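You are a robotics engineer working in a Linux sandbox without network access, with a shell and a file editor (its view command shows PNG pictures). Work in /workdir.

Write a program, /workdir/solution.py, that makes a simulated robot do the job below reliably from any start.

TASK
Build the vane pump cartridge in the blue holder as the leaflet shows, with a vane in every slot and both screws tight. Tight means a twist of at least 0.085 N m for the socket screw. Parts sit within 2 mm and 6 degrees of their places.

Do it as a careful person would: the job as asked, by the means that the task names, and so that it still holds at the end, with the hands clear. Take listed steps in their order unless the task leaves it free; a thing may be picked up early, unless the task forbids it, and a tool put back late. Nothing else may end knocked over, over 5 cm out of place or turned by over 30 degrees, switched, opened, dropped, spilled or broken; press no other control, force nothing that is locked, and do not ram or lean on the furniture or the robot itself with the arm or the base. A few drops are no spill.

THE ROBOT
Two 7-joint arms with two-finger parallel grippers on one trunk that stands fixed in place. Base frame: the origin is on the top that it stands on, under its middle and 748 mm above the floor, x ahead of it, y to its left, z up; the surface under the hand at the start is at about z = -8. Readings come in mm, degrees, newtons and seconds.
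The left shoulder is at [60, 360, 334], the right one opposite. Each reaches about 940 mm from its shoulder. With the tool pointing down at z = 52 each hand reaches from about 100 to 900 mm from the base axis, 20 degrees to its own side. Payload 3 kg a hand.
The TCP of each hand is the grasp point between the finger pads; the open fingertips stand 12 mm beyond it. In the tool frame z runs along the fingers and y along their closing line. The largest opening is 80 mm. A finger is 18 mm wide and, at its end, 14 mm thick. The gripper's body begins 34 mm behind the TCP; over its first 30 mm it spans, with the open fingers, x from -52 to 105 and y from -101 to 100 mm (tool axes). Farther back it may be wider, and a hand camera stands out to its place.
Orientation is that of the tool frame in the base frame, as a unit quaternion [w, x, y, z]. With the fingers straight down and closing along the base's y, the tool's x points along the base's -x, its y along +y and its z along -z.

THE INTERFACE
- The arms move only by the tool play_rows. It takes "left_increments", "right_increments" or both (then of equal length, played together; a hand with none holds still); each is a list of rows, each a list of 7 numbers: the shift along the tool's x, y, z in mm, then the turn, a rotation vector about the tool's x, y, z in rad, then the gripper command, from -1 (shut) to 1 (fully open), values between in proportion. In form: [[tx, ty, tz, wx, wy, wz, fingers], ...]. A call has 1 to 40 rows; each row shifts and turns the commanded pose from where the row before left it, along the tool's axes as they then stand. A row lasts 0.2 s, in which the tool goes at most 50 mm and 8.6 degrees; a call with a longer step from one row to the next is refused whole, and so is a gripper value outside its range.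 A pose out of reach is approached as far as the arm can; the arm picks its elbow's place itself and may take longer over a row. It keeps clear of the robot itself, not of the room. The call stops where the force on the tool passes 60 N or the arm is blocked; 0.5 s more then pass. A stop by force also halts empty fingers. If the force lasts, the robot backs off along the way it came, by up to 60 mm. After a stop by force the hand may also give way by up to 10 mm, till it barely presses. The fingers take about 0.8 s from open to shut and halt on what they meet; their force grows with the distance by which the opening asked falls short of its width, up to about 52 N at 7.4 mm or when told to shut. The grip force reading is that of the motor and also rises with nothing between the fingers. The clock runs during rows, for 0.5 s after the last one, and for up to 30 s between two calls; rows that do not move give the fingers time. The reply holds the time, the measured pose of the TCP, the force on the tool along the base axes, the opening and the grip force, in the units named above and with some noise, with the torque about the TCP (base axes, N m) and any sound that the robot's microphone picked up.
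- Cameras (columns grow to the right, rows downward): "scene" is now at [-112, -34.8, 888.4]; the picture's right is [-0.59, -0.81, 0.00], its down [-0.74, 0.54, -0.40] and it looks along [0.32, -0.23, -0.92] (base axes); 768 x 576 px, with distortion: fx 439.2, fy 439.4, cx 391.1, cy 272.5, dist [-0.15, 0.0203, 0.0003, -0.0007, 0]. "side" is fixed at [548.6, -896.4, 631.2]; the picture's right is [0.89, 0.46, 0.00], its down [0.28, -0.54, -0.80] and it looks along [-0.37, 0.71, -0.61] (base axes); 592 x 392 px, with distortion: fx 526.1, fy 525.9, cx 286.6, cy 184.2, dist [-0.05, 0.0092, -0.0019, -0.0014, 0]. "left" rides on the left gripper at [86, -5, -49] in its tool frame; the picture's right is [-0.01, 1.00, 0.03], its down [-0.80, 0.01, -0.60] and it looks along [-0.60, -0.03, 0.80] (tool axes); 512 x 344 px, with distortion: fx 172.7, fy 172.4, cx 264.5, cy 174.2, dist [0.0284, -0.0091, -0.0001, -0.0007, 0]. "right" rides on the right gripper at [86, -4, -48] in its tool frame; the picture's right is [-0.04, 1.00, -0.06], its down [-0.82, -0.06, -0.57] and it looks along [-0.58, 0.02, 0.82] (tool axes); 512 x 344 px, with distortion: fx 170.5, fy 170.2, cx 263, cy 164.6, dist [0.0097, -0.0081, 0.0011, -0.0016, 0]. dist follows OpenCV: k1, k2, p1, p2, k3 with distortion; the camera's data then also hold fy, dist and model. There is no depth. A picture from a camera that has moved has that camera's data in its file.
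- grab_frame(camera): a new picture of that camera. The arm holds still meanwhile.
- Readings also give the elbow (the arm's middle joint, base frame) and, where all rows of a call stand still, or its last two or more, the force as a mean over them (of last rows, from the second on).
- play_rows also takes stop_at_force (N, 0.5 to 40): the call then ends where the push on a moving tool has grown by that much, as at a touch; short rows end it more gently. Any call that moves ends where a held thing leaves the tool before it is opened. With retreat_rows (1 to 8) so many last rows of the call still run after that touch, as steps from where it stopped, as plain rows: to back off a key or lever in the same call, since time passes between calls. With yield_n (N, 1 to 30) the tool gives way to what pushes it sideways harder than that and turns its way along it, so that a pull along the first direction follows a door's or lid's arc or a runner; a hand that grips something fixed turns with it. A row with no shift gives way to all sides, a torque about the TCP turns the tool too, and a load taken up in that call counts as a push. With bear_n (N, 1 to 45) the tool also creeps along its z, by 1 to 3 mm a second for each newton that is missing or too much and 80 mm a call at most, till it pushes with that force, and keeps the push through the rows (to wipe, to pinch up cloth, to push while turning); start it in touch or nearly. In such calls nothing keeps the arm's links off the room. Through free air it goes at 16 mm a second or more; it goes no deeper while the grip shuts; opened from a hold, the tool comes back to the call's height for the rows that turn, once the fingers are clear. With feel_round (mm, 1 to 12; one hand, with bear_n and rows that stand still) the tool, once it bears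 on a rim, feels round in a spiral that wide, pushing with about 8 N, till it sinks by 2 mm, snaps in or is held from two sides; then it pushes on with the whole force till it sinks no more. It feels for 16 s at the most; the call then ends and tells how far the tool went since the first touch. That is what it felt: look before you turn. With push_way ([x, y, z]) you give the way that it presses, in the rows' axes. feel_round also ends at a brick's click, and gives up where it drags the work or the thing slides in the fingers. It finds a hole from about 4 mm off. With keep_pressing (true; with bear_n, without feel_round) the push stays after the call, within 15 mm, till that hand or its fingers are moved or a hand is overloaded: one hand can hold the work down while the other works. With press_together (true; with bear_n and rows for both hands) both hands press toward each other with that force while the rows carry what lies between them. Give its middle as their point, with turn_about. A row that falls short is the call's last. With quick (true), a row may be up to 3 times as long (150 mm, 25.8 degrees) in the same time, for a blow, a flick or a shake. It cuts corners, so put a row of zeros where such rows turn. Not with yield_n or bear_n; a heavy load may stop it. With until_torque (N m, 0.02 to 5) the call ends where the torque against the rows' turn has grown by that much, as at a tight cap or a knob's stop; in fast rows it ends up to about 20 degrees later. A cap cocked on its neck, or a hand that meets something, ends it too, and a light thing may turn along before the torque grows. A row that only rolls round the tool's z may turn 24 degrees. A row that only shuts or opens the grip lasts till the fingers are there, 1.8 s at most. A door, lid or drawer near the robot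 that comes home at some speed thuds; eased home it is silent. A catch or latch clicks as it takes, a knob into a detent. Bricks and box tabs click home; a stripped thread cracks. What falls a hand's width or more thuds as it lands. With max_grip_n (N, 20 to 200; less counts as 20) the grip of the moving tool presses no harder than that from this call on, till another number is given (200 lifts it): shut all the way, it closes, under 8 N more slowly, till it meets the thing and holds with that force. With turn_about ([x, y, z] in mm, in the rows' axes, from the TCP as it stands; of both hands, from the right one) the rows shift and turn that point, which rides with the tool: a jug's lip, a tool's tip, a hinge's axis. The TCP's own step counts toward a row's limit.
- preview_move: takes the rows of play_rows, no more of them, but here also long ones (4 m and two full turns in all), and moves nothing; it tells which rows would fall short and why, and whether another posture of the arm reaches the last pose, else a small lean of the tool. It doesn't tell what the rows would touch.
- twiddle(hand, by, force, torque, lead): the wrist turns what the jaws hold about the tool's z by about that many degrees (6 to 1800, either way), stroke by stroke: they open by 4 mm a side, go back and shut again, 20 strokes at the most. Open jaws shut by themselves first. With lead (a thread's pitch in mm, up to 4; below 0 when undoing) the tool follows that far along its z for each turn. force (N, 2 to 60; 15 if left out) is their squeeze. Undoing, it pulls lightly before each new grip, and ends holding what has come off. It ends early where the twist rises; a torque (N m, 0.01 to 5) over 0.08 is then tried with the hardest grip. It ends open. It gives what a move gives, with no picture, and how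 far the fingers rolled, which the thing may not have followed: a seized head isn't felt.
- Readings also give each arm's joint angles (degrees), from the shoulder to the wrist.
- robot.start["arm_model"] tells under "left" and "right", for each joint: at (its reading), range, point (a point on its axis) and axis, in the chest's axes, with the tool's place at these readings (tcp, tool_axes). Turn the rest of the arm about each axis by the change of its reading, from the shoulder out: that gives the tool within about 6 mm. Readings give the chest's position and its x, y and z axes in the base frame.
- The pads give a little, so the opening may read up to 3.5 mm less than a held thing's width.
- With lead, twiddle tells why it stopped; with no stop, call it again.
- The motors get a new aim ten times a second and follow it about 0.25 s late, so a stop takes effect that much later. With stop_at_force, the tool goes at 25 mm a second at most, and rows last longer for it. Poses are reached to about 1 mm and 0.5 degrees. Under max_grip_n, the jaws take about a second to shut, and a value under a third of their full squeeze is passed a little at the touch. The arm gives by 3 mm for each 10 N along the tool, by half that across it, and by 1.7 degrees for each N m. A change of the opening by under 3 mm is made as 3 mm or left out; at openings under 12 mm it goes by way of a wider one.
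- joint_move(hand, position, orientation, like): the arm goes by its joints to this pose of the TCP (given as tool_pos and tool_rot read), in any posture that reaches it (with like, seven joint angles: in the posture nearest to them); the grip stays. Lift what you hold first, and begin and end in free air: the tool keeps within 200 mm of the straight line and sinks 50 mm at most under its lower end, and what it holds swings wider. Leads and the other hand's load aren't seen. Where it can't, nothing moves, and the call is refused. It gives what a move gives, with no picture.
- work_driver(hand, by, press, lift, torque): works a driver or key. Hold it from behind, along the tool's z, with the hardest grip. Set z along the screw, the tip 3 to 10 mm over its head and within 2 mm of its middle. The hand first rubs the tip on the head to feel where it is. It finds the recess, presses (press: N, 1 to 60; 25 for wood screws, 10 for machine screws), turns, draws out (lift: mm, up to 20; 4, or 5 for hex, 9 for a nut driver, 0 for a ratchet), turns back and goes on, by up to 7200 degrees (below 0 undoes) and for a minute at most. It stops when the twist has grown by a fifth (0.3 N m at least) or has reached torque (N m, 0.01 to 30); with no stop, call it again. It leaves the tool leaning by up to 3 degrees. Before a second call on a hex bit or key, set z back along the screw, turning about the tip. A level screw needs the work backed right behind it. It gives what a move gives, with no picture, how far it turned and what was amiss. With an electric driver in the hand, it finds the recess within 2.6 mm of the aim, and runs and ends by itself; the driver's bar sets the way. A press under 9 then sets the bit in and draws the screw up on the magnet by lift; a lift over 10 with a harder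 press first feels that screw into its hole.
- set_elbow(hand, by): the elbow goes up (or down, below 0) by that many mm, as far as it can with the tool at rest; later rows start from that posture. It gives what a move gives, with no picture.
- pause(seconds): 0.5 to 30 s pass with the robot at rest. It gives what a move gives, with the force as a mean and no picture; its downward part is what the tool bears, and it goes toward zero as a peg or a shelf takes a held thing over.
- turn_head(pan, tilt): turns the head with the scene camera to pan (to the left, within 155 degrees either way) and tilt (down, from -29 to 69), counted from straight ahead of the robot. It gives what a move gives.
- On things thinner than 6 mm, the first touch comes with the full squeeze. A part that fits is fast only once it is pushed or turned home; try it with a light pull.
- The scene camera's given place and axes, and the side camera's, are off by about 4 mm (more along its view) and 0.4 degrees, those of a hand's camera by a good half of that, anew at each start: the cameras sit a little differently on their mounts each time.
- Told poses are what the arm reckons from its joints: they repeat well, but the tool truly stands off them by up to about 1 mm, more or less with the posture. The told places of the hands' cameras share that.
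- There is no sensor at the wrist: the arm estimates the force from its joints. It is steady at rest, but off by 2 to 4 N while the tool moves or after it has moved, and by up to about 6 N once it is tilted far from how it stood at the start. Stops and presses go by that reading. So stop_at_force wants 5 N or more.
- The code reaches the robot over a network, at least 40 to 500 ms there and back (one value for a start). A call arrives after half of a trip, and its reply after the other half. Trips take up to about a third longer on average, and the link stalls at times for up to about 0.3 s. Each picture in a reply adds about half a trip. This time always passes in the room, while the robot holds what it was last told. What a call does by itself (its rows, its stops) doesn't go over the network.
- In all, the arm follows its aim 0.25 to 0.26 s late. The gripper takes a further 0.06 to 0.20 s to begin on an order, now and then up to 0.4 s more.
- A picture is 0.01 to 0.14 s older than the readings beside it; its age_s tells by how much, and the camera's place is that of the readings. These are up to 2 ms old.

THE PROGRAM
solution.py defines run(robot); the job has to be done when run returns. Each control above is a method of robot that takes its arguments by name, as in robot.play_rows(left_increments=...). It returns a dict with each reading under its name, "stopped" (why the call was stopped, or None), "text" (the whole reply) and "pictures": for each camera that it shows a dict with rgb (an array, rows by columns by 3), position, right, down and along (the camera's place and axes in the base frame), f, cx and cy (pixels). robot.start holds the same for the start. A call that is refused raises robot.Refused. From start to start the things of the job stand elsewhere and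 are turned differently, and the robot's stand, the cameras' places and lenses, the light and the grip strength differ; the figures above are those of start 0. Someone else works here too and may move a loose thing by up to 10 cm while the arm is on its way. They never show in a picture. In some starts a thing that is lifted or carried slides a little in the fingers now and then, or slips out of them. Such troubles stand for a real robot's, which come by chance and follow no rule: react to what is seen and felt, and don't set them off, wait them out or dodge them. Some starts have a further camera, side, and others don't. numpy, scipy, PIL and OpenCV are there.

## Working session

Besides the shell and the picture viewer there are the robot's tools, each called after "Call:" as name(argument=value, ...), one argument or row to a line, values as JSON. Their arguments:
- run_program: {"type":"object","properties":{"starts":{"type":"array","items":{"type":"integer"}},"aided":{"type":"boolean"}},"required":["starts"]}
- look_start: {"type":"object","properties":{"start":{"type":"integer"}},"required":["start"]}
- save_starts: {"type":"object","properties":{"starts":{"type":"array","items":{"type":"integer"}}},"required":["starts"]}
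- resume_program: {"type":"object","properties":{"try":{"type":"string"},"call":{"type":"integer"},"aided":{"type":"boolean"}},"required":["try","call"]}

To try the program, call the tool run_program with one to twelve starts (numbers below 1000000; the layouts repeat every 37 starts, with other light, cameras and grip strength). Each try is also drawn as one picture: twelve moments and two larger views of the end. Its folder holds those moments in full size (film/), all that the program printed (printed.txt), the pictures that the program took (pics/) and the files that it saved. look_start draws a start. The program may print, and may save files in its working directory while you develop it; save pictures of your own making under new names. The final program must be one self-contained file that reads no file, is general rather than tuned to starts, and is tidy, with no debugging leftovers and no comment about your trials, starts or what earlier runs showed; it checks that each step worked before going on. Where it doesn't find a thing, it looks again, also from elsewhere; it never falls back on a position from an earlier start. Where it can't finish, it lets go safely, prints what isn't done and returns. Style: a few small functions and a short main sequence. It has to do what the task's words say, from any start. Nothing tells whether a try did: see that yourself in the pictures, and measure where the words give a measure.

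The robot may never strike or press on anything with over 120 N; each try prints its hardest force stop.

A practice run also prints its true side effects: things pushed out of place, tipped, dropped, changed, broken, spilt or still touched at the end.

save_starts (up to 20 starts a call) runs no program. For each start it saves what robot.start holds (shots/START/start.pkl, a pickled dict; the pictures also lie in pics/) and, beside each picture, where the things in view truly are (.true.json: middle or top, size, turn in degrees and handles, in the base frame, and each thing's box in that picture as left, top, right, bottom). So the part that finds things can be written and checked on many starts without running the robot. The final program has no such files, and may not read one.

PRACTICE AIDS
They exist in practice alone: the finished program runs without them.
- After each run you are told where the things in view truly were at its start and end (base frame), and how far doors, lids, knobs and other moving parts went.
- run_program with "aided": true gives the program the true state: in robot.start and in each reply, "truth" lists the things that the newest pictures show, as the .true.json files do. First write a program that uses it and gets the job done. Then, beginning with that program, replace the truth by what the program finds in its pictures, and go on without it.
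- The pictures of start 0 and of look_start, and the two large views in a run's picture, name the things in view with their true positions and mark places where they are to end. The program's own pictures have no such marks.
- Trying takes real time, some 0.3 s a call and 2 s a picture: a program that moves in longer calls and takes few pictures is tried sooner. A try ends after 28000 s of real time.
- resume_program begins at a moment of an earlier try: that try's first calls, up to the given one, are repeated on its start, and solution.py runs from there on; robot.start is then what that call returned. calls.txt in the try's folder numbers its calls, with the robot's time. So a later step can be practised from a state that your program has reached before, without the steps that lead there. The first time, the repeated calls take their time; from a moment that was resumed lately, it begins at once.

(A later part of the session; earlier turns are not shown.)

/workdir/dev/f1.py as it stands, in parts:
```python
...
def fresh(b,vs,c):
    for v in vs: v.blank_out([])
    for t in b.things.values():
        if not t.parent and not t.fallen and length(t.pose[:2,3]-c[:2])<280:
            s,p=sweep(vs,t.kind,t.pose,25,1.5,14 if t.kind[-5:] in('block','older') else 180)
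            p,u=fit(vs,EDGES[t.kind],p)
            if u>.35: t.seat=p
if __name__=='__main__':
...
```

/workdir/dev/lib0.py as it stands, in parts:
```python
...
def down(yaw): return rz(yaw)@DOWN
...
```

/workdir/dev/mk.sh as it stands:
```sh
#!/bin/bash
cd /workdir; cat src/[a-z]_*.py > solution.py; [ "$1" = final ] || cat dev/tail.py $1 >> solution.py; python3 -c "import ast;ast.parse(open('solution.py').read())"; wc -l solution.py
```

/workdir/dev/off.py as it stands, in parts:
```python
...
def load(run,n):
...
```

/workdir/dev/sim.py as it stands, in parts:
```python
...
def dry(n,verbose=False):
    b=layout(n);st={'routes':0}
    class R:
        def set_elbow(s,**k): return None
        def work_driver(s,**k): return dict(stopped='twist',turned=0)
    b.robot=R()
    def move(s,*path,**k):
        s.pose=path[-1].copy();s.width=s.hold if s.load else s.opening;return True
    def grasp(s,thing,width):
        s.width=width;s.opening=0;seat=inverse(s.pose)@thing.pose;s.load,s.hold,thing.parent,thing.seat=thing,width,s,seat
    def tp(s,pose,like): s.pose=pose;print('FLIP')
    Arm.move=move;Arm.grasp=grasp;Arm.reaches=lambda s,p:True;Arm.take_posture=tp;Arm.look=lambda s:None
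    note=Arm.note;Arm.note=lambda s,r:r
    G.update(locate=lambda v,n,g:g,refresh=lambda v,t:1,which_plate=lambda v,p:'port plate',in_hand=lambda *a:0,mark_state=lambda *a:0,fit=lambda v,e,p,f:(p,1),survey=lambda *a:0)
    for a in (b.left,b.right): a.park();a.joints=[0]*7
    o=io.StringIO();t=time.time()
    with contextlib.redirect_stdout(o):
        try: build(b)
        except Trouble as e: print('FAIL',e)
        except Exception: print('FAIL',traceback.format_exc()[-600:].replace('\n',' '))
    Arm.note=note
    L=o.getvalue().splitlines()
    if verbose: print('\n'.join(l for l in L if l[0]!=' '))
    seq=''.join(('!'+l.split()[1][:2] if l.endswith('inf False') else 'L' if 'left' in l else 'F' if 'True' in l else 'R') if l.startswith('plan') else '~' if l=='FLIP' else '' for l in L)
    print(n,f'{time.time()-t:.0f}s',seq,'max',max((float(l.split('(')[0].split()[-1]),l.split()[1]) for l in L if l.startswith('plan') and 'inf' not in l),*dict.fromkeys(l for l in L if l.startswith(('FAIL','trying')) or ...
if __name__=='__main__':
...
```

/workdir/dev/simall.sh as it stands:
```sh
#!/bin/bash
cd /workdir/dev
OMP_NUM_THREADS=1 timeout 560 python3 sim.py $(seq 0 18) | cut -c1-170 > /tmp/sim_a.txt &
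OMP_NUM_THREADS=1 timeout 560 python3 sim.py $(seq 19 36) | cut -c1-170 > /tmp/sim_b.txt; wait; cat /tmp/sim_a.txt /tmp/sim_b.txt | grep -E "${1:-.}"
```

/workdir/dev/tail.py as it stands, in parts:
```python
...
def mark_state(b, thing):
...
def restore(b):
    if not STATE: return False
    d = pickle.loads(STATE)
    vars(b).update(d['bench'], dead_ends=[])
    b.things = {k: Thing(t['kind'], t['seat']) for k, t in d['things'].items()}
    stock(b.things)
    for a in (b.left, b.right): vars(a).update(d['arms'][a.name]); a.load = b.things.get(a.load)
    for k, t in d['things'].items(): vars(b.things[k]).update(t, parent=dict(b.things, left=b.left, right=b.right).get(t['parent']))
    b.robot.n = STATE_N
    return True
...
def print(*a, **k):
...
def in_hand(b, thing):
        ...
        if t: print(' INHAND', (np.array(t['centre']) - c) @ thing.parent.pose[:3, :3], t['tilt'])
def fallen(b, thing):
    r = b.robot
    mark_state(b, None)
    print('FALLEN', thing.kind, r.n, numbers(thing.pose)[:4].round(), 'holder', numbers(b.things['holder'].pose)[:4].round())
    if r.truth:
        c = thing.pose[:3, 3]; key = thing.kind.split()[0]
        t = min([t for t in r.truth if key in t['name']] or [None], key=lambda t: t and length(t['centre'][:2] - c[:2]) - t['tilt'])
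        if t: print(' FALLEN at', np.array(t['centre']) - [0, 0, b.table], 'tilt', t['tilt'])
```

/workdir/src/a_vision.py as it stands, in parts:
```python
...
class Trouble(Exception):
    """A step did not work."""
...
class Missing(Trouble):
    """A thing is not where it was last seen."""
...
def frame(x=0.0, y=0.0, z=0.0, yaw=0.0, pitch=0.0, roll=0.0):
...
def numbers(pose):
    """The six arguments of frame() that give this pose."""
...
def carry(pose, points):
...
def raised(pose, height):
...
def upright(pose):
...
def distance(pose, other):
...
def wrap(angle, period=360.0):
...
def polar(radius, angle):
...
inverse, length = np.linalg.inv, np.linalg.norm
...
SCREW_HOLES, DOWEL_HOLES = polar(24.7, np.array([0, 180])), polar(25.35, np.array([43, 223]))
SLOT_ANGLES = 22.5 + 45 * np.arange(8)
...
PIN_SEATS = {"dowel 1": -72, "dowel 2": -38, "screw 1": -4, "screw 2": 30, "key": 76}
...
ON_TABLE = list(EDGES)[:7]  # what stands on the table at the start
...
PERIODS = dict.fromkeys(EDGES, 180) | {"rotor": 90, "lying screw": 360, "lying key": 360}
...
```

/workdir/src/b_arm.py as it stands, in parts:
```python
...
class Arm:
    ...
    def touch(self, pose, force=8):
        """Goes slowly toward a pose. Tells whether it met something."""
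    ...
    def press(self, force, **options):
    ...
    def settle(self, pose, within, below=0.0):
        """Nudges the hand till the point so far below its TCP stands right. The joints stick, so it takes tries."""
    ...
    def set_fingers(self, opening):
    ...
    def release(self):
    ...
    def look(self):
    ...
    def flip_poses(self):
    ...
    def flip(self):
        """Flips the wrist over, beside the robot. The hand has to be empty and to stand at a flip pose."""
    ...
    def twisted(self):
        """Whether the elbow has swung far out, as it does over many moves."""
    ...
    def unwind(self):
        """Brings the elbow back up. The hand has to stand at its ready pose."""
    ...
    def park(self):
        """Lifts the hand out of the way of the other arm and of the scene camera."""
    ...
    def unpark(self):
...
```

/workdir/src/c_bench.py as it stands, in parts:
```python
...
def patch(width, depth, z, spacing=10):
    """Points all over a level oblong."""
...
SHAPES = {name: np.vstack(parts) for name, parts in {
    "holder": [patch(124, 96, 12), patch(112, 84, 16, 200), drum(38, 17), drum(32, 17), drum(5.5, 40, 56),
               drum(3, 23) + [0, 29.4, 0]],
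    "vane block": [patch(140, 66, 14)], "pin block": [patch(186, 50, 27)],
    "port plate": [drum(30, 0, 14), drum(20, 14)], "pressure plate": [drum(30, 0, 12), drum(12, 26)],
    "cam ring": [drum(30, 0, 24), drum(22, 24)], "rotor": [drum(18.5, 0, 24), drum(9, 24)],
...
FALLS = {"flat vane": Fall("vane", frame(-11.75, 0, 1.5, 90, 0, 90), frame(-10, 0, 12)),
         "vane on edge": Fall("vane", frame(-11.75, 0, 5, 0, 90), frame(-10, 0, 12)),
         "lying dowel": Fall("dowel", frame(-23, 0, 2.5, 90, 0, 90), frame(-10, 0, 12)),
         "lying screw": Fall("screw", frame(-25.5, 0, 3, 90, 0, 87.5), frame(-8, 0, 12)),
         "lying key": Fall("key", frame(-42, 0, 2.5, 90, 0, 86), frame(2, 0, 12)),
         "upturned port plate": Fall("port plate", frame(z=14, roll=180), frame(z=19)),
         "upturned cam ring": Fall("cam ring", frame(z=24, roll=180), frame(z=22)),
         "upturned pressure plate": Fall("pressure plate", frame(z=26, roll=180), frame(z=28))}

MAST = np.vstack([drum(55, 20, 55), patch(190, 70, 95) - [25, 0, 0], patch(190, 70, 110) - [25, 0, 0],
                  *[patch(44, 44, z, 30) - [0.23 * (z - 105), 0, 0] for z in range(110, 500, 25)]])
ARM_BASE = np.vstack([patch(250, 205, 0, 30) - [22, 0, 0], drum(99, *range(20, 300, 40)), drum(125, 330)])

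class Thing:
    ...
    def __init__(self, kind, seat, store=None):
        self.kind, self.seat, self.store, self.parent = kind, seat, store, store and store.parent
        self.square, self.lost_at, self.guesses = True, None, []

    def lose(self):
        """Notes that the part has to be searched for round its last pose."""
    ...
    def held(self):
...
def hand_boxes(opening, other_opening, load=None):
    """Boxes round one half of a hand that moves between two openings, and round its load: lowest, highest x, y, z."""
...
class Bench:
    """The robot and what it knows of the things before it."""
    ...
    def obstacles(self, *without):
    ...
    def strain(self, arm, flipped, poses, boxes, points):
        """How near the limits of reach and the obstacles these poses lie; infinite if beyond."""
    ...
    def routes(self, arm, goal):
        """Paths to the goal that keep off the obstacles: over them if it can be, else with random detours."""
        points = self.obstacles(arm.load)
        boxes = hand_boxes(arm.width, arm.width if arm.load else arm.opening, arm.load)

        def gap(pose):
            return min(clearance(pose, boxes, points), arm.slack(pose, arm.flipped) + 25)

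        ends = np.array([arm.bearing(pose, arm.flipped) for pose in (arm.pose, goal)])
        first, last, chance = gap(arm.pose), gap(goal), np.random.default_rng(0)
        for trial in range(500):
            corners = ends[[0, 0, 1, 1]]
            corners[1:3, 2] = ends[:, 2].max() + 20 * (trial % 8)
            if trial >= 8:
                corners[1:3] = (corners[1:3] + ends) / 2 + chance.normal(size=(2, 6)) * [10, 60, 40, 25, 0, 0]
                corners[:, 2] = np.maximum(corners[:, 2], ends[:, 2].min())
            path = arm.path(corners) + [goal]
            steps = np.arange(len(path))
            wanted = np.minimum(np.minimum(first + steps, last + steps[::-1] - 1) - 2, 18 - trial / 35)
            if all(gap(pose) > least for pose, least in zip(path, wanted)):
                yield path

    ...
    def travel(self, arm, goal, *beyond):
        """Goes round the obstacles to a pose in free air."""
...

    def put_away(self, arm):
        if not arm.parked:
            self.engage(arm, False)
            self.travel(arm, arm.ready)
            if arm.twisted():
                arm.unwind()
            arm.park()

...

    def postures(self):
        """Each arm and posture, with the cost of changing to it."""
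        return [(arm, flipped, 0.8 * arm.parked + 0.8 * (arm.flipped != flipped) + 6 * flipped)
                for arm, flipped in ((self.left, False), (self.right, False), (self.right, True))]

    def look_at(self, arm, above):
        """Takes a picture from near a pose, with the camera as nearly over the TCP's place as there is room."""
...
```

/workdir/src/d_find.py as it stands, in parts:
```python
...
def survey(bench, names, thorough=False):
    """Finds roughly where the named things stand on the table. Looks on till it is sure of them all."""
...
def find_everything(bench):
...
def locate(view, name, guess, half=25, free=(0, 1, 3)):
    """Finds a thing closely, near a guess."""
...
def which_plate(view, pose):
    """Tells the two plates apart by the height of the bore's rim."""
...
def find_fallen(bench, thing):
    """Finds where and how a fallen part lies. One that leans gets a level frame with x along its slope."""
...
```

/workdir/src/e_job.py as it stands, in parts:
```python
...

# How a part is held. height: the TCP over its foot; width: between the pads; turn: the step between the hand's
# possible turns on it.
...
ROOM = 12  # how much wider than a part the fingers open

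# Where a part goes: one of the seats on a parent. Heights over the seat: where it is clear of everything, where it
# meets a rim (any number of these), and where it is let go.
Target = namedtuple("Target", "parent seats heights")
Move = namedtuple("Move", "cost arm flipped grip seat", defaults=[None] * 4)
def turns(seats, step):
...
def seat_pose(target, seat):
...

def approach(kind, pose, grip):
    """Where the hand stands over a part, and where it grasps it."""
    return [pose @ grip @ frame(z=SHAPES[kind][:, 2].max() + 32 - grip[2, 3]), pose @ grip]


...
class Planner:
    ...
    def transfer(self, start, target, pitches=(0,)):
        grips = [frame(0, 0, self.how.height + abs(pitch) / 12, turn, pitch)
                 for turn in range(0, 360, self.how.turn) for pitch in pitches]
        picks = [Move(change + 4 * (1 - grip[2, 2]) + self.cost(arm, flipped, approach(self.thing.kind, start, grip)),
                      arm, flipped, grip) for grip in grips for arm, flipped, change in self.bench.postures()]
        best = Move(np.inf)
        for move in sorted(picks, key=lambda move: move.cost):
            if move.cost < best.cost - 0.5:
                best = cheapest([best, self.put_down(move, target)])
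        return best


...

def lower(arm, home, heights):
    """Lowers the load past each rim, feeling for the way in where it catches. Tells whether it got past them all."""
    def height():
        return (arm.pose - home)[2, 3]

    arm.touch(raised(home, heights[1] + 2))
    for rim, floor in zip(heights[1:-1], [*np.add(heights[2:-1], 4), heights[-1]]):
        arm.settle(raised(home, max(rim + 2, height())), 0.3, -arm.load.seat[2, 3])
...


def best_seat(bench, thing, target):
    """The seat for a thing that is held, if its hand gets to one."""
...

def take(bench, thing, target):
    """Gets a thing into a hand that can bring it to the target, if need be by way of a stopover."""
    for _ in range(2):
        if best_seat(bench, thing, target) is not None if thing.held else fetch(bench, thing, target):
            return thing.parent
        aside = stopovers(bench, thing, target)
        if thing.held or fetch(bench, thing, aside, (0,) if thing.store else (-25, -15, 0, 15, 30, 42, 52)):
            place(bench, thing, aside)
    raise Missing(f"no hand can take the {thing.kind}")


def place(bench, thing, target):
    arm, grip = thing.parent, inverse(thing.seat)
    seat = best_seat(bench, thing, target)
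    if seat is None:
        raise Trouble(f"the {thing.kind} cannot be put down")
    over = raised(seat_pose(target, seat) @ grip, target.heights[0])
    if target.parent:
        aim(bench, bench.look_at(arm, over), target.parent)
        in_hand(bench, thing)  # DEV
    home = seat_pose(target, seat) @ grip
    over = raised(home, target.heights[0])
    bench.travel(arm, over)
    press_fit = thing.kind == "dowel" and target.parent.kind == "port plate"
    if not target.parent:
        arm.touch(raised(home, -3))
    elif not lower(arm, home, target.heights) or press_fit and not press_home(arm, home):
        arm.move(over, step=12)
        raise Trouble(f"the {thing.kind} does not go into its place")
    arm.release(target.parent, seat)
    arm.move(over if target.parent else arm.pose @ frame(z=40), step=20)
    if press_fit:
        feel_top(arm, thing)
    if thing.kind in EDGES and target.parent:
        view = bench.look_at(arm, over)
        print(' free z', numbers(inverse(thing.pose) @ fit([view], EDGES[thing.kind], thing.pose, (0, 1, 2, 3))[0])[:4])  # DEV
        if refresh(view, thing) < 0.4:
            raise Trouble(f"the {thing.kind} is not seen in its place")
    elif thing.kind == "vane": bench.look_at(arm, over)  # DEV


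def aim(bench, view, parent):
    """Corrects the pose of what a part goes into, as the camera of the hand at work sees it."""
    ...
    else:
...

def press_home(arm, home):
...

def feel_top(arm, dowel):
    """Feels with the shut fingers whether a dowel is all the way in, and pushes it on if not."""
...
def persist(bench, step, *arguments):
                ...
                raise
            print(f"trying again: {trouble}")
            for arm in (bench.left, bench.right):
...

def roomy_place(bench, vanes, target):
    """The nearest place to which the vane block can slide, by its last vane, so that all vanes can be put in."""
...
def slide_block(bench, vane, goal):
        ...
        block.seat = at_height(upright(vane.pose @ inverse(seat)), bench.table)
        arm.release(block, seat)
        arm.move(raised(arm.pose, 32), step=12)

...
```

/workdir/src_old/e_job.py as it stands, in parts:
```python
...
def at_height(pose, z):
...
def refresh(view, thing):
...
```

```bash
cd /workdir && python3 - <<'E'
p='src/c_bench.py';s=open(p).read()
s=s.replace('''frame(z=28))}
''','''frame(z=28))}
SHAPES |= {kind: carry(fall.stand, SHAPES[fall.part]) for kind, fall in FALLS.items()}
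''')
s=s.replace("self.square, self.lost_at, self.guesses = True, None, []","self.square, self.slope, self.lost_at, self.guesses = True, None, None, []")
a=s.index('    def put_away(');b=s.index('    def postures(')
s=s[:a]+'''    def set_wrist(self, arm, flipped):
        if arm.flipped != flipped:
            self.travel(arm, next(arm.flip_places[arm.flipped]))
            arm.flip()

    def put_away(self, arm):
        if not arm.parked:
            self.set_wrist(arm, False)
            self.travel(arm, arm.ready)
            if arm.twisted():
                arm.unwind()
            arm.park()

    def engage(self, arm, flipped):
        """Makes this arm, in this posture, the one at work."""
        self.put_away(self.other(arm))
        if arm.parked:
            arm.unpark()
        self.set_wrist(arm, flipped)

'''.replace("next(arm.flip_places[arm.flipped])","arm.flip_poses()[0]")+s[b:]
s=s.replace('''        points = self.obstacles(arm.load)
        boxes = hand_boxes(arm.width, arm.width if arm.load else arm.opening, arm.load)

        def gap''','''        points = np.vstack([self.obstacles(arm.load), carry(self.other(arm).pose, HAND)])
        boxes = hand_boxes(arm.width, arm.width if arm.load else arm.opening, arm.load)

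        def gap''')
s=s.replace("ARM_BASE = ","HAND = np.vstack([patch(18, 60, 0), *[patch(106, 200, z, 30) for z in (40, 90, 140)]])\nARM_BASE = ")
open(p,'w').write(s)

p='src/e_job.py';s=open(p).read()
a=s.index('# How a part is held.');b=s.index('# Where a part goes')
s=s[:a]+'''# How a part is held. height: the TCP over its foot; turn: the step between the hand's possible turns on it.
Handling = namedtuple("Handling", "height turn")
HANDLING = {"port plate": Handling(19, 15), "dowel": Handling(42, 15), "rotor": Handling(20, 15),
            "cam ring": Handling(18, 15), "vane": Handling(25, 180), "pressure plate": Handling(15, 15),
            "screw": Handling(48, 15), "key": Handling(76, 180)}

'''+s[b:]
a=s.index('def approach(');b=s.index('def lower(')
s=s[:a]+'''def free_seats(bench, thing, target):
    taken = [other.seat for other in bench.things.values()
             if thing.store and other.store and other is not thing and other.parent is target.parent]
    return [seat for seat in target.seats if all(distance(seat, other) > 3 for other in taken)]


def between_pads(kind, grip):
    """The least and the greatest y of a part between the pads, in the hand's frame."""
    x, y, z = carry(inverse(grip), SHAPES[kind]).T
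    return np.sort(y[(abs(x) < 11) & (z > -15)])[[0, -1]]


def grip_width(kind, grip):
    return np.ptp(between_pads(kind, grip))


def square_grips(kind):
    """The grips by which a part is put in or, if it has fallen over, handed over."""
    if kind in HANDLING:
        return turns([frame(z=HANDLING[kind].height)], HANDLING[kind].turn)
    return [turn @ FALLS[kind].grip for turn in turns([frame()], 15 if "upturned" in kind else PERIODS[kind])]


def any_grips(thing):
    """The grips that do for putting a part aside: on a round one also leaning, on a lying one anywhere along it."""
    step, grips = 90 if thing.store else 15, square_grips(thing.kind)
    yaws = [frame(z=grips[0][2, 3], yaw=yaw) for yaw in range(0, 360, step)
            if thing.slope is None or abs(wrap(yaw - thing.slope, 180)) <= max(step / 2, 20)]
    if not thing.store:
        return [yaw @ frame(np.clip(pitch / 3.5, -7, 7), 0, abs(pitch) / 25, 0, pitch)
                for yaw in yaws for pitch in (-25, -16, -8, 0, 15, 30, 42, 50)]
    if thing.kind in FALLS:
        spans = [carry(inverse(yaw), SHAPES[thing.kind])[:, 0] for yaw in yaws]
        grips = [yaw @ frame(x) for yaw, span in zip(yaws, spans) for x in np.linspace(min(span) - 6, max(span) + 6, 11)]
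        return [grip @ frame(y=between_pads(thing.kind, grip).mean()) for grip in grips
                if grip_width(thing.kind, grip) < 66]
    return grips


def approach(kind, pose, grip):
    """Where the hand stands over a part, and where it grasps it."""
    return [pose @ grip @ frame(z=SHAPES[kind][:, 2].max() + 32 - grip[2, 3]), pose @ grip]


def cheapest(moves):
    return min(moves, key=lambda move: move.cost, default=Move(np.inf))


class Planner:
    """Weighs the ways to pick up a thing and to put it down. A way that is barred costs infinitely much."""

    def __init__(self, bench, thing, *ignored):
        self.bench, self.thing, self.points, self.known = bench, thing, bench.obstacles(thing, *ignored), {}

    def cost(self, move, poses):
        """The cost of standing at these poses, the lowest last, and of looking at the work from over it."""
        width = round(grip_width(self.thing.kind, move.grip))
        key = move.arm, move.flipped, width, (poses[-1].round(2) + 0.0).tobytes()
        if key not in self.known:
            floor = poses[-1][2, 3] - 8 if move.grip[2, 3] < 13 else -np.inf  # the fingers may touch what it lies on
            room = hand_boxes(width, width + ROOM), self.points[self.points[:, 2] > floor]
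            self.known[key] = self.bench.strain(move.arm, move.flipped, poses, *room)
            if self.known[key] < np.inf:
                self.known[key] += min(3, self.bench.strain(move.arm, move.flipped, [poses[0] @ frame(46)], *room))
        return self.known[key]

    def put_down(self, move, target):
        """Completes a move with the free seat that is reached most easily."""
        return cheapest(move._replace(seat=seat, cost=move.cost + self.cost(move, [
            raised(seat_pose(target, seat) @ move.grip, target.heights[end]) for end in (0, -1)]))
            for seat in free_seats(self.bench, self.thing, target))

    def transfer(self, start, target, grips=None):
        picks = [Move(change + 4 * (1 - grip[2, 2]) + length(grip[:2, 3]) / 6, arm, flipped, grip)
                 for grip in grips or square_grips(self.thing.kind) for arm, flipped, change in self.bench.postures()]
        picks = [move._replace(cost=move.cost + self.cost(move, approach(self.thing.kind, start, move.grip)))
                 for move in picks]
        best = Move(np.inf)
        for move in sorted(picks, key=lambda move: move.cost):
            if move.cost < best.cost - 0.5:
                best = cheapest([best, self.put_down(move, target)])
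        return best


def free_spots(bench, thing):
    """The places on the table that have the most room round them: two near the holder and two near the thing."""
    points = bench.obstacles(thing)
    spots = [frame(x, y, bench.table) for x in range(170, 471, 25) for y in range(-400, 201, 25)]
    rooms = [min(60, *length(points[:, :2] - spot[:2, 3], axis=1) - np.clip(points[:, 2] - bench.table, 0, 70))
             for spot in spots]
    best = {i for near in (bench.things["holder"], thing)
            for i in np.argsort([0.05 * distance(spot, near.pose) - room for spot, room in zip(spots, rooms)])[:2]}
    return Target(None, turns([spots[i] for i in best], 45), (25, 0))


def stopovers(bench, thing, target):
    """The places to put a thing aside from which it is brought to the target most easily."""
    planner = Planner(bench, thing)
    store = thing.kind in HANDLING and thing.store or free_spots(bench, thing)
    costs = [planner.transfer(seat_pose(store, seat), target).cost for seat in store.seats]
    return store._replace(seats=[seat for seat, cost in zip(store.seats, costs) if cost <= min(costs) + 4])


def fetch(bench, thing, target, grips=None, lift=True):
    """Picks up a thing, if a hand can bring it to the target. It first looks, till plan and picture agree."""
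    for _ in range(25):
        move = Planner(bench, thing).transfer(thing.pose, target, grips)
        print('plan', thing.kind, round(float(move.cost), 1), move.cost < np.inf and (move.arm.name, move.flipped, numbers(move.grip)[[0, 1, 3, 4]].round().tolist()))  # DEV
        if move.cost == np.inf:
            return False
        bench.engage(move.arm, move.flipped)
        move.arm.opening = grip_width(thing.kind, move.grip) + ROOM
        with suppress(OutOfReach):
            if thing.lost_at or stands_as_known(bench, thing, move):
                pick(bench, move.arm, thing, move.grip, lift)
                return True
    raise Missing(f"the {thing.kind} cannot be picked up")


def stands_as_known(bench, thing, move):
    before, root = thing.pose, thing.parent or thing
    view = bench.look_at(move.arm, approach(thing.kind, before, move.grip)[0])
    root.seat = locate(view, root.kind, root.pose)
    if thing.kind == "port plate" != which_plate(view, thing.pose):
        other = bench.things["pressure plate"]
        thing.seat, other.seat = other.seat, thing.seat
    return distance(before, thing.pose) < 6 and abs(numbers(inverse(before) @ thing.pose)[3]) < 6


def pick(bench, arm, thing, grip, lift):
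    """Grasps a part. Beside a lying one, the fingertips first go down till they touch."""
    above, grasp = approach(thing.kind, thing.pose, grip)
    near, lowest = above @ frame(z=-14), raised(grasp, -4 if grip[2, 3] < 13 else 0)
    bench.travel(arm, above, grasp)
    arm.move(near, near, near)
    arm.settle(near, 1.0)
    if not arm.touch(lowest, 10):
        arm.settle(lowest, 0.8)
    elif distance(grasp, arm.pose) > (3 if thing.square else 5):
        raise Missing(f"the fingers met something on their way to the {thing.kind}")
    arm.grasp(thing, grip_width(thing.kind, grip))
    print(' held', arm.width, numbers(inverse(grip) @ inverse(thing.seat))[:4])  # DEV
    if lift:
        arm.move(raised(above, 4), step=12)


def meetings(bench, giver, grips):
    """Pairs of poses at which both hands can hold a part, the easiest first. The grips are in the giver's frame."""
    points, boxes, pitch = bench.obstacles(giver.load), hand_boxes(0, 80), 40 * grips[0][2, 2] - 45
    gives = [frame(x, y, bench.table + 100 - 1.6 * pitch, 90 * giver.side + turn, pitch)
             for x, y, turn in product(range(270, 431, 40), range(-200, 51, 50), range(-30, 61, 30))]
    pairs = [(give, give @ grip) for give in gives for grip in grips]
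    costs = [sum(bench.strain(arm, False, [pose, pose @ frame(z=90)], boxes, points)
                 for arm, pose in zip((giver, bench.other(giver)), pair)) for pair in pairs]
    return [pairs[i] for i in np.argsort(costs) if costs[i] < np.inf]


def hand_over(bench, thing):
    """Rights a part that has fallen over: the other hand takes it from its top, with the fingers crosswise."""
    giver, taker, fall = thing.parent, bench.other(thing.parent), FALLS[thing.kind]
    part = thing.seat @ fall.stand
    if part[0, 2] < -0.5:
        part = thing.seat @ frame(yaw=180) @ fall.stand
    grips = [part @ grip @ frame(z=1.5) for grip in square_grips(fall.part)]
    for give, get in meetings(bench, giver, sorted(grips, key=lambda grip: abs(grip[1, 1]))[:2])[:12]:
        print(' meet', numbers(give).round(), numbers(get).round())  # DEV
        with suppress(OutOfReach):
            bench.travel(giver, give)
            taker.parked = False
            bench.travel(taker, get @ frame(z=90), get)
            break
    else:
        raise Trouble("the hands find no place to meet")
    get, thing.square = giver.pose @ inverse(give) @ get, False
    width = grip_width(fall.part, square_grips(fall.part)[0])
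    taker.opening = width + ROOM
    taker.move(*[get @ frame(z=30)] * 3, step=15)
    taker.settle(get @ frame(z=30), 0.8)
    try:
        if taker.touch(get, 10):
            raise Trouble(f"the {taker.name} hand met something as it reached for the {fall.part}")
        taker.settle(get, 0.5)
        taker.grasp(thing, width)
        thing.kind, thing.seat, thing.square = fall.part, upright(inverse(taker.pose) @ giver.pose @ part), True
        print(' taken', taker.width, numbers(inverse(taker.pose) @ giver.pose @ part))  # DEV
        thing.seat[1, 3] = 0
        giver.release()
        giver.move(giver.pose @ frame(z=50), step=12)
    finally:
        taker.move(taker.pose @ frame(z=60), step=12)
    bench.put_away(giver)


'''+s[b:]
a=s.index('def take(');b=s.index('def aim(')
s=s[:a]+'''def take(bench, thing, target):
    """Gets a part upright into a hand that can bring it to the target, if need be by way of a stopover."""
    mid_air = Target(None, turns([frame(300, -100, 300)], 45), (0,))
    for _ in range(6):
        if thing.lost_at:
            find_fallen(bench, thing)
        goal = mid_air if thing.kind in FALLS else target
        if thing.square and (best_seat(bench, thing, goal) is not None if thing.held else fetch(bench, thing, goal)):
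            if goal is target:
                return thing.parent
            hand_over(bench, thing)
        else:
            put_aside(bench, thing, stopovers(bench, thing, goal))
    raise Trouble(f"no hand gets a good hold of the {thing.kind}")


def put_aside(bench, thing, target):
    if not thing.held and not fetch(bench, thing, target, any_grips(thing)):
        raise Missing(f"no hand can take the {thing.kind}")
    thing.square = False
    place(bench, thing, target)


def place(bench, thing, target):
    """Puts a part that is held into its place, and sees that it is there. On the bare table it may tip or roll."""
    arm, grip = thing.parent, inverse(thing.seat)
    bench.engage(arm, arm.flipped)
    seat = best_seat(bench, thing, target)
    if seat is None:
        raise Trouble(f"the {thing.kind} cannot be put down")
    if target.parent:
        aim(bench, bench.look_at(arm, raised(seat_pose(target, seat) @ grip, target.heights[0])), target.parent)
        in_hand(bench, thing)  # DEV
    home = seat_pose(target, seat) @ grip
    over = raised(home, target.heights[0])
    bench.travel(arm, over, raised(home, target.heights[-1]))
    try:
        if not insert(arm, home, target):
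            arm.move(over, step=12)
            thing.misfits += 1
            thing.square = thing.misfits % 2 > 0
            raise Trouble(f"the {thing.kind} does not go into its place")
    except Slipped:
        if (arm.pose - home)[2, 3] > target.heights[1] + 3:
            raise
        arm.release()
    thing.parent, thing.seat, thing.square, thing.slope, thing.lost_at = target.parent, seat, True, None, None
    arm.move(over if target.parent else arm.pose @ frame(z=40), step=20)
    if not target.parent:
        thing.lose()
    elif not seated(bench, arm, thing):
        thing.lose()
        raise Trouble(f"the {thing.kind} is not in its place")


def insert(arm, home, target):
    """Lowers the load into its seat and lets go. Tells whether it went in; if not, it is still held."""
    thing, seat = arm.load, arm.load.seat
    if not target.parent:
        arm.touch(raised(home, -3))
    elif not lower(arm, home, target.heights):
        return False
    elif (thing.kind, target.parent.kind) == PRESS_FIT and not press_home(arm, home):
        return False
    arm.release()
    if target.parent and target.parent.kind == "rotor":  # a vane has to drop the rest of the way
        with suppress(Missing):
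            arm.grasp(thing, grip_width(thing.kind, inverse(seat)))
    return not arm.load


def seated(bench, arm, thing):
    """Checks a round part by sight and a slender one by touch. A vane is out of reach once it has dropped in."""
    if thing.store:
        return thing.parent.kind == "rotor" or feel_top(arm, thing)
    return refresh(bench.look_at(arm, arm.pose), thing) > 0.4


'''+s[b:]
a=s.index('def feel_top(');b=s.index('def roomy_place(')
s=s[:a]+'''def feel_top(arm, thing):
    """Feels with the shut fingers whether a part stands in its seat. A dowel that stands proud is pushed on."""
    over, top = arm.pose, at_height(arm.pose, thing.points[:, 2].max() + 12)
    arm.set_fingers(0)
    arm.move(raised(top, 18))
    there = arm.touch(raised(top, -6))
    print(' top', (arm.pose - top)[2, 3])  # DEV
    if (thing.kind, thing.parent.kind) == PRESS_FIT and (arm.pose - top)[2, 3] > 0.8:
        arm.press(45)
        print(' top', (arm.pose - top)[2, 3])  # DEV
    arm.move(over)
    return there


# ---------------------------------------------------------------- the job

def regroup(bench, troubles):
    """Backs off after trouble and, if something was not where it was thought to be, finds out what has moved."""
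    for arm in (bench.left, bench.right):
        if not arm.parked and arm.pose[2, 3] < bench.table + 70:
            arm.move(arm.pose @ frame(z=36), step=12)
    misses = sum(isinstance(trouble, Missing) for trouble in troubles)
    searching = any(thing.lost_at for thing in bench.things.values())
    if isinstance(troubles[-1], Missing) and misses > 2 * searching:
        bench.dead_ends.clear()
        survey(bench, [name for name in ON_TABLE[1:] if not bench.things[name].parent and not bench.things[name].lost_at],
               misses > 1 and not searching)


def persist(bench, step, *arguments):
    """Does a step, and after trouble tries again."""
    troubles = []
    while len(troubles) < 10:
        try:
            if troubles:
                regroup(bench, troubles)
            return step(bench, *arguments)
        except (Trouble, bench.robot.Refused) as trouble:
            print(f"trouble: {trouble}")
            troubles.append(trouble)
            mark_state(bench, None)  # DEV
    raise Trouble(troubles[-1])


def install(bench, thing, target):
    if thing.parent is not target.parent or all(distance(thing.seat, seat) > 6 for seat in target.seats):
        take(bench, thing, target)
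        place(bench, thing, target)
        mark_state(bench, thing)  # DEV


'''+s[b:]
s=s.replace('''        arm.release(block, seat)
''','''        vane.parent, vane.seat = block, seat
        arm.release()
''')
s=s.replace('''"key": Handling(76, 180)}
''','''"key": Handling(76, 180)}
PRESS_FIT = "dowel", "port plate"
''')
open(p,'w').write(s)
p='src/c_bench.py';s=open(p).read()
s=s.replace("self.square, self.slope, self.lost_at, self.guesses = True, None, None, []","self.square, self.slope, self.lost_at, self.guesses, self.misfits = True, None, None, [], 0")
open(p,'w').write(s)
p='dev/tail.py';s=open(p).read()
a=s.index('def fallen(')
s=s[:a]+'''def fallen(b, thing):
    r = b.robot
    c = carry(thing.pose, [0, 0, SHAPES[thing.kind][:, 2].max() / 2]); key = (FALLS[thing.kind].part if thing.kind in FALLS else thing.kind).split()[0]
    t = min([t for t in r.truth or [] if key in t['name']] or [None], key=lambda t: t and length(t['centre'] - c))
    print('FALLEN', thing.kind, r.n, (numbers(thing.pose)[:4] - [0, 0, b.table, 0]).round(), 'sq' if thing.square else thing.slope, *(('err', (t['centre'] - c).round(), t['tilt']) if t else ()))
'''
s=s.replace("    b.robot.n = STATE_N","    for t in b.things.values():\n        if vars(t).pop('fallen', 0): t.lose()\n    b.bases = [ARM_BASE + a.shoulder * [1, 1, 0] for a in (b.left, b.right)]\n    b.robot.n = STATE_N")
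open(p,'w').write(s)
p='dev/off.py';s=open(p).read()
s=s.replace("    return b\nTN","    for t in b.things.values():\n        if vars(t).pop('fallen', 0): t.lose()\n    for a in (b.left,b.right): a.load=b.things.get(a.load)\n    return b\nTN")
open(p,'w').write(s)
p='dev/sim.py';s=open(p).read()
s=s.replace("    def grasp(s,thing,width):\n","    def grasp(s,thing,width):\n        if thing.held and thing.parent is s: raise Missing()\n        thing.lost_at=None\n")
s=s.replace("survey=lambda *a:0)","survey=lambda *a:0,feel_top=lambda *a:1,find_fallen=lambda b,t:setattr(t,'lost_at',None))").replace("'trying'","'trouble'")
open(p,'w').write(s)
E
sed -i 's/trying|/trouble|/;s/trying again: /trouble: /' dev/sum.sh; dev/simall.sh '!|F|trouble'
```

```text
0 1s LL max (5.8, 'port') FAIL Traceback (most recent call last):   File "<string>", line 1326, in persist   File "<string>", line 1337, in install   File "<string>", lin
1 0s LL max (4.9, 'port') FAIL Traceback (most recent call last):   File "<string>", line 1326, in persist   File "<string>", line 1337, in install   File "<string>", lin
2 0s RR max (8.6, 'port') FAIL Traceback (most recent call last):   File "<string>", line 1326, in persist   File "<string>", line 1337, in install   File "<string>", lin
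3 0s LL max (8.1, 'port') FAIL Traceback (most recent call last):   File "<string>", line 1326, in persist   File "<string>", line 1337, in install   File "<string>", lin
4 0s RR max (4.9, 'port') FAIL Traceback (most recent call last):   File "<string>", line 1326, in persist   File "<string>", line 1337, in install   File "<string>", lin
5 0s LL max (5.1, 'port') FAIL Traceback (most recent call last):   File "<string>", line 1326, in persist   File "<string>", line 1337, in install   File "<string>", lin
6 0s RR max (5.0, 'port') FAIL Traceback (most recent call last):   File "<string>", line 1326, in persist   File "<string>", line 1337, in install   File "<string>", lin
7 0s LL max (11.2, 'port') FAIL Traceback (most recent call last):   File "<string>", line 1326, in persist   File "<string>", line 1337, in install   File "<string>", li
8 0s RR max (5.7, 'port') FAIL Traceback (most recent call last):   File "<string>", line 1326, in persist   File "<string>", line 1337, in install   File "<string>", lin
9 0s LL max (6.3, 'port') FAIL Traceback (most recent call last):   File "<string>", line 1326, in persist   File "<string>", line 1337, in install   File "<string>", lin
10 0s RR max (9.1, 'port') FAIL Traceback (most recent call last):   File "<string>", line 1326, in persist   File "<string>", line 1337, in install   File "<string>", li
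11 0s LL max (7.0, 'port') FAIL Traceback (most recent call last):   File "<string>", line 1326, in persist   File "<string>", line 1337, in install   File "<string>", li
12 0s LL max (7.8, 'port') FAIL Traceback (most recent call last):   File "<string>", line 1326, in persist   File "<string>", line 1337, in install   File "<string>", li
13 0s RR max (6.0, 'port') FAIL Traceback (most recent call last):   File "<string>", line 1326, in persist   File "<string>", line 1337, in install   File "<string>", li
14 0s LL max (5.1, 'port') FAIL Traceback (most recent call last):   File "<string>", line 1326, in persist   File "<string>", line 1337, in install   File "<string>", li
15 0s LL max (7.5, 'port') FAIL Traceback (most recent call last):   File "<string>", line 1326, in persist   File "<string>", line 1337, in install   File "<string>", li
16 0s LL max (5.0, 'port') FAIL Traceback (most recent call last):   File "<string>", line 1326, in persist   File "<string>", line 1337, in install   File "<string>", li
17 0s LL max (8.7, 'port') FAIL Traceback (most recent call last):   File "<string>", line 1326, in persist   File "<string>", line 1337, in install   File "<string>", li
18 0s LL max (7.9, 'port') FAIL Traceback (most recent call last):   File "<string>", line 1326, in persist   File "<string>", line 1337, in install   File "<string>", li
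19 0s LL max (7.6, 'port') FAIL Traceback (most recent call last):   File "<string>", line 1326, in persist   File "<string>", line 1337, in install   File "<string>", li
20 0s RR max (9.4, 'port') FAIL Traceback (most recent call last):   File "<string>", line 1326, in persist   File "<string>", line 1337, in install   File "<string>", li
21 0s RR max (4.9, 'port') FAIL Traceback (most recent call last):   File "<string>", line 1326, in persist   File "<string>", line 1337, in install   File "<string>", li
22 0s LL max (8.6, 'port') FAIL Traceback (most recent call last):   File "<string>", line 1326, in persist   File "<string>", line 1337, in install   File "<string>", li
23 0s LL max (9.9, 'port') FAIL Traceback (most recent call last):   File "<string>", line 1326, in persist   File "<string>", line 1337, in install   File "<string>", li
24 0s LL max (5.6, 'port') FAIL Traceback (most recent call last):   File "<string>", line 1326, in persist   File "<string>", line 1337, in install   File "<string>", li
25 0s RL max (4.8, 'port') FAIL Traceback (most recent call last):   File "<string>", line 1326, in persist   File "<string>", line 1337, in install   File "<string>", li
26 1s !poRRR max (6.9, 'port') FAIL Traceback (most recent call last):   File "<string>", line 1326, in persist   File "<string>", line 1337, in install   File "<string>"
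27 0s LL max (8.2, 'port') FAIL Traceback (most recent call last):   File "<string>", line 1326, in persist   File "<string>", line 1337, in install   File "<string>", li
28 0s LL max (6.9, 'port') FAIL Traceback (most recent call last):   File "<string>", line 1326, in persist   File "<string>", line 1337, in install   File "<string>", li
29 0s LL max (10.2, 'port') FAIL Traceback (most recent call last):   File "<string>", line 1326, in persist   File "<string>", line 1337, in install   File "<string>", l
30 0s LL max (5.5, 'port') FAIL Traceback (most recent call last):   File "<string>", line 1326, in persist   File "<string>", line 1337, in install   File "<string>", li
31 0s LL max (5.5, 'port') FAIL Traceback (most recent call last):   File "<string>", line 1326, in persist   File "<string>", line 1337, in install   File "<string>", li
32 0s LL max (8.2, 'port') FAIL Traceback (most recent call last):   File "<string>", line 1326, in persist   File "<string>", line 1337, in install   File "<string>", li
33 0s LL max (11.0, 'port') FAIL Traceback (most recent call last):   File "<string>", line 1326, in persist   File "<string>", line 1337, in install   File "<string>", l
34 1s LL max (14.9, 'port') FAIL Traceback (most recent call last):   File "<string>", line 1326, in persist   File "<string>", line 1337, in install   File "<string>", l
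35 0s LL max (5.9, 'port') FAIL Traceback (most recent call last):   File "<string>", line 1326, in persist   File "<string>", line 1337, in install   File "<string>", li
36 0s RR max (5.2, 'port') FAIL Traceback (most recent call last):   File "<string>", line 1326, in persist   File "<string>", line 1337, in install   File "<string>", li
```

```bash
cd /workdir/dev; python3 sim.py 1 | tail -1 | tail -c 300; sed -i 's/traceback.format_exc()\[-600:\]/traceback.format_exc()[-130:]/' sim.py; sed -i 's/| grep -E "${1:-.}"/| grep -E "${1:-.}" | head -${2:-12}/' simall.sh
```

```text
occurred:  Traceback (most recent call last):   File "/workdir/dev/sim.py", line 26, in dry     try: build(b)          ~~~~~^^^   File "<string>", line 1432, in build   File "<string>", line 1428, in put   File "<string>", line 1327, in persist AttributeError: 'R' object has no attribute 'Refused' 
```

```bash
cd /workdir/dev; sed -i 's/^    class R:/    class R:\n        Refused=RuntimeError/' sim.py; python3 sim.py 1 | tail -4 | cut -c1-300
```

```text
trouble: the dowel does not go into its place
trouble: the dowel does not go into its place
FAIL the dowel does not go into its place
1 3s LLLLLL max (4.9, 'port') trouble: the dowel does not go into its place FAIL the dowel does not go into its place
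```

```bash
cd /workdir/dev; sed -i 's/feel_top=lambda \*a:1,/feel_top=lambda *a:1,press_home=lambda *a:1,/' sim.py; ./simall.sh '!|F|trouble'
```

```text
0 21s LLL!roLLLRF~FFFFFFL~!scRLL!keRLR max (15.9, 'vane')
4 14s RRR!roRRRLLLLLLLLLLLRLL max (11.3, 'rotor') roomy [ 70. -39.   0.  -0.] 13
9 7s LLL!roLLLRRRRRRRRRRLLLR max (9.6, 'vane') roomy [-11.  39.   0.   0.] 9
12 6s LLLL!caLLLLRRRRRRRLLRLR max (8.2, 'vane') trouble: the left hand finds no way to [220. -43.  39.]
21 7s RRR!roRRRLLLLLLLLLLLRLL max (7.7, 'vane') roomy [ -9. -10.   0.  50.] 11
22 9s LLL!roRLLLLLLLLLLLLLF~!scR~L!keRLR max (26.8, 'screw') roomy [120.   2.   0.   0.] 17
26 6s !poRRRRRRLLLLLLLLLLLRLL max (8.0, 'vane') roomy [ 35. -39.   0.  25.] 10
33 12s LLL!roLLLF~FL~LLLLLLLLL max (14.6, 'vane')
```

```bash
cd /workdir; cat > dev/x1.py <<'E'
def _run(robot):
    b = Bench(robot); rng = np.random.default_rng(int(abs(robot.start['left_tool_pos'][0]) * 10))
    if not restore(b): find_everything(b); mark_state(b, None)
    T = b.things
    def put(name, parent, seats, *heights):
        try: persist(b, install, T[name], Target(T[parent], seats, heights))
        except Trouble as e:
            print('GIVEUP', name)
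            if T[name].held or not T[name].store: raise
    slots = turns([frame(*polar(14.2, angle), 0, angle) for angle in SLOT_ANGLES], 180)
    tg = Target(T['holder'], [raised(s, 26) for s in slots], (48, 24, 21))
    names = sorted((f'vane {i}' for i in range(1, 9)), key=lambda k: T[k].parent is T['vane block'] and Planner(b, T[k]).transfer(T[k].pose, tg).cost)[:3]
    for k in [*names, 'dowel 2', 'cam ring', 'pressure plate', 'screw 1', 'key']:
        if not T[k].lost_at and not T[k].held: DROPS[k] = int(rng.integers(6, 13))
    put("port plate", "holder", [frame(z=12)], 60, 44, 11, 0)
    for name in ("dowel 1", "dowel 2"):
        put(name, "port plate", turns([frame(*hole) for hole in DOWEL_HOLES], 15), 62, 14, 12)
    put("rotor", "holder", turns([frame(z=26)], 90), 48, 30, 0)
    put("cam ring", "port plate", turns([frame(z=14)], 180), 48, 32, 0)
    for k in names: put(k, 'rotor', slots, 48, 24, 21)
    put("pressure plate", "cam ring", turns([frame(z=24)], 180), 24, 8, 0)
    put("screw 1", "pressure plate", turns([frame(*hole, -33) for hole in SCREW_HOLES], 15), 75, 45, 11)
    def wave(b):
        t = Target(T['screw 1'], turns([frame(z=51)], 15), (26, 13)); arm = take(b, T['key'], t)
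        b.travel(arm, raised(T['screw 1'].pose @ best_seat(b, T['key'], t) @ inverse(T['key'].seat), 26)); arm.look(); in_hand(b, T['key'])
    persist(b, wave)
    put("key", "pin block", [frame(PIN_SEATS["key"], 0, 5, 90)], 40, 22, 0)
E
dev/mk.sh dev/x1.py
```

```text
1583 solution.py
```

Call:
run_program(
  starts=[1,5],
  aided=true,
)

```text
start 1: the program ran to its end; ended at 8739 s after 4752 calls; force stops 0; side effects: the hand isn't clear of vp screw1; vp vane5 was dropped, not set down; picture: runs/039_start1/film.png
truly, at the start (base frame, mm): notched port plate middle [202.0, -96.0, 5.0], turned 118.0 degrees; slotted rotor middle [187.0, -245.0, 9.0], turned 111.0 degrees; cam ring middle [385.0, -9.0, 10.0], turned -96.0 degrees; hubbed pressure plate middle [236.0, 72.0, 11.0], turned 113.0 degrees; vane middle [219.0, -338.0, 14.0], turned 25.0 degrees; vane middle [236.0, -370.0, 14.0], turned -153.0 degrees; vane middle [252.0, -402.0, 14.0], turned -153.0 degrees; vane middle [269.0, -434.0, 14.0], turned -153.0 degrees; vane middle [251.0, -322.0, 14.0], turned -153.0 degrees; vane middle [268.0, -353.0, 14.0], turned 24.0 degrees; vane middle [284.0, -385.0, 14.0], turned -153.0 degrees; vane middle [301.0, -417.0, 14.0], turned -153.0 degrees; dowel pin middle [453.0, -244.0, 26.0], turned 49.0 degrees; dowel pin middle [445.0, -277.0, 26.0], turned 167.0 degrees; socket screw middle [437.0, -310.0, 28.0], turned 176.0 degrees; socket screw middle [429.0, -343.0, 28.0], turned 24.0 degrees
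truly, at the end (base frame, mm): notched port plate middle [328.0, -159.0, 17.0], turned -84.0 degrees; slotted rotor middle [329.0, -159.0, 35.0], turned -174.0 degrees; cam ring middle [328.0, -159.0, 36.0], turned -83.0 degrees; hubbed pressure plate middle [328.0, -159.0, 61.0], turned 97.0 degrees; vane middle [332.0, -146.0, 35.0], turned -106.0 degrees; vane middle [241.0, -375.0, 14.0], turned -145.0 degrees; vane middle [262.0, -405.0, 14.0], turned -146.0 degrees; vane middle [282.0, -434.0, 14.0], turned -146.0 degrees; vane middle [342.0, -152.0, 35.0], turned -151.0 degrees; vane middle [276.0, -187.0, 9.0], turned 29.0 degrees; vane middle [291.0, -384.0, 14.0], turned -146.0 degrees; vane middle [312.0, -414.0, 14.0], turned -146.0 degrees; socket screw middle [333.0, -7.0, 1.0], turned -158.0 degrees; socket screw middle [429.0, -344.0, 28.0], turned 24.0 degrees; pin block middle [436.0, -314.0, 11.0], turned -103.0 degrees; vane block middle [266.0, -380.0, 5.0], turned -56.0 degrees

start 5: the program ran to its end; ended at 2225 s after 1333 calls; force stops 1, the hardest at 67 N; side effects: none; picture: runs/039_start5/film.png
truly, at the start (base frame, mm): notched port plate middle [239.0, -244.0, 4.0], turned 163.0 degrees; slotted rotor middle [189.0, 125.0, 9.0], turned 160.0 degrees; cam ring middle [351.0, -5.0, 9.0], turned -2.0 degrees; hubbed pressure plate middle [180.0, -62.0, 10.0], turned -105.0 degrees; vane middle [372.0, -268.0, 14.0], turned -156.0 degrees; vane middle [387.0, -301.0, 14.0], turned -156.0 degrees; vane middle [401.0, -334.0, 14.0], turned -156.0 degrees; vane middle [416.0, -367.0, 14.0], turned -156.0 degrees; vane middle [405.0, -254.0, 14.0], turned -156.0 degrees; vane middle [420.0, -287.0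, 14.0], turned -156.0 degrees; vane middle [434.0, -320.0, 14.0], turned -156.0 degrees; vane middle [449.0, -352.0, 14.0], turned -156.0 degrees; dowel pin middle [434.0, -185.0, 25.0], turned 0.0 degrees; dowel pin middle [465.0, -200.0, 25.0], turned -23.0 degrees; socket screw middle [495.0, -215.0, 28.0], turned -45.0 degrees; socket screw middle [526.0, -230.0, 28.0], turned 175.0 degrees
truly, at the end (base frame, mm): notched port plate middle [293.0, -146.0, 16.0], turned -44.0 degrees; slotted rotor middle [292.0, -146.0, 35.0], turned 46.0 degrees; cam ring middle [291.0, -147.0, 43.0], turned -47.0 degrees; hubbed pressure plate middle [180.0, -62.0, 10.0], turned -105.0 degrees; vane middle [372.0, -268.0, 14.0], turned -156.0 degrees; vane middle [387.0, -301.0, 14.0], turned -156.0 degrees; vane middle [401.0, -334.0, 14.0], turned -156.0 degrees; vane middle [416.0, -367.0, 14.0], turned -156.0 degrees; vane middle [405.0, -254.0, 14.0], turned -156.0 degrees; vane middle [420.0, -287.0, 14.0], turned -156.0 degrees; vane middle [434.0, -320.0, 14.0], turned -156.0 degrees; vane middle [449.0, -352.0, 14.0], turned -156.0 degrees; dowel pin middle [267.0, -145.0, 32.0], turned -19.0 degrees; dowel pin middle [326.0, -145.0, 40.0], turned -37.0 degrees; socket screw middle [495.0, -214.0, 28.0], turned -46.0 degrees; socket screw middle [526.0, -229.0, 28.0], turned 175.0 degrees
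```

```bash
cd /workdir; cat > dev/o.sh <<'E'
#!/bin/bash
# o.sh RUN fromline toline [regex] [width]
grep -n -E "${4:-.}" /workdir/runs/$1/out.txt | awk -F: -v a=$2 -v b=$3 '$1>=a && $1<=b' | sed -E "s/ +/ /g;s/([0-9]\.[0-9][0-9])[0-9]+/\1/g;s/\. / /g;s/\.\]/]/g;s/\[ /[/g;s/[',]//g" | cut -c1-${5:-130}
E
chmod +x dev/o.sh; dev/o.sh 039_start5 25 150 'trouble|FALLEN|meet|taken|held|INHAND|down|top|press |TRUE|feel|HEARD' | head -50
```

```text
25: top 0.45
26: TRUE 98 [1.5 0.1] 0.3 2
29: held 3.9 [0.3 -0.1 0.8 -0.1]
30:trouble: the dowel slipped out of the fingers
33:FALLEN lying dowel 133 [304 -201 14 -10] sq err [0 0 -1] 90
35:trouble: the fingers met something on their way to the lying dowel
38:FALLEN lying dowel 162 [303 -201 15 -10] sq err [1 0 -2] 90
40:trouble: the fingers met something on their way to the lying dowel
43:FALLEN lying dowel 192 [304 -201 15 -10] sq err [0 0 -2] 90
45:trouble: the fingers met something on their way to the lying dowel
57:FALLEN lying dowel 359 [303 -201 14 -10] sq err [1 0 -1] 90
59:trouble: the fingers met something on their way to the lying dowel
70:FALLEN lying dowel 506 [321 -204 14 -10] sq err [-17 3 -1] 90
72: held 4.2 [-0.3 0.1 -0.8 -0.1]
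73: meet [430 -100 169 -60 -45 -0] [444 -124 184 30 -0 45]
74: taken 4.8 [-0.3 0.4 -44.2 -0.1 0.1 0.3]
77: INHAND [0.6 0.3 18.8] 3
78: down 14 [-0.3 -0.2 10.1 0.2]
79: press 15 [-0.3 0 -6.6 0.2]
80: top 12.25
81: top 8.05
82: TRUE 554 [2.5 2.9] 8.3 10
85: held 35.7 [-0.1 -0.2 0.3 0.2]
87: INHAND [-1.1 0.3 0.5] 0
88: down 30 [0.5 0.5 28 -0.1]
89: down 30 [0.2 0.4 0.2 -0.1]
91: TRUE 584 [-1 -0.1] 0.3 0
94: held 60.0 [-0.1 0.1 -0 0.1]
95:trouble: the cam ring slipped out of the fingers
98:FALLEN cam ring 623 [332 -47 0 -6] sq err [-0 -0 0] 0
101: held 59.8 [-0 0 0.1 0.1]
104: INHAND [-1.5 -0.2 1.2] 0
105: down 32 [-0.1 -0 12.4 0.2]
106: down 32 [0.5 0.5 8 0.1]
108:trouble: the cam ring is not in its place
116:trouble: the cam ring has fallen and is not found
124:trouble: the cam ring has fallen and is not found
132:trouble: the cam ring has fallen and is not found
140:trouble: the cam ring has fallen and is not found
148:trouble: the cam ring has fallen and is not found
```

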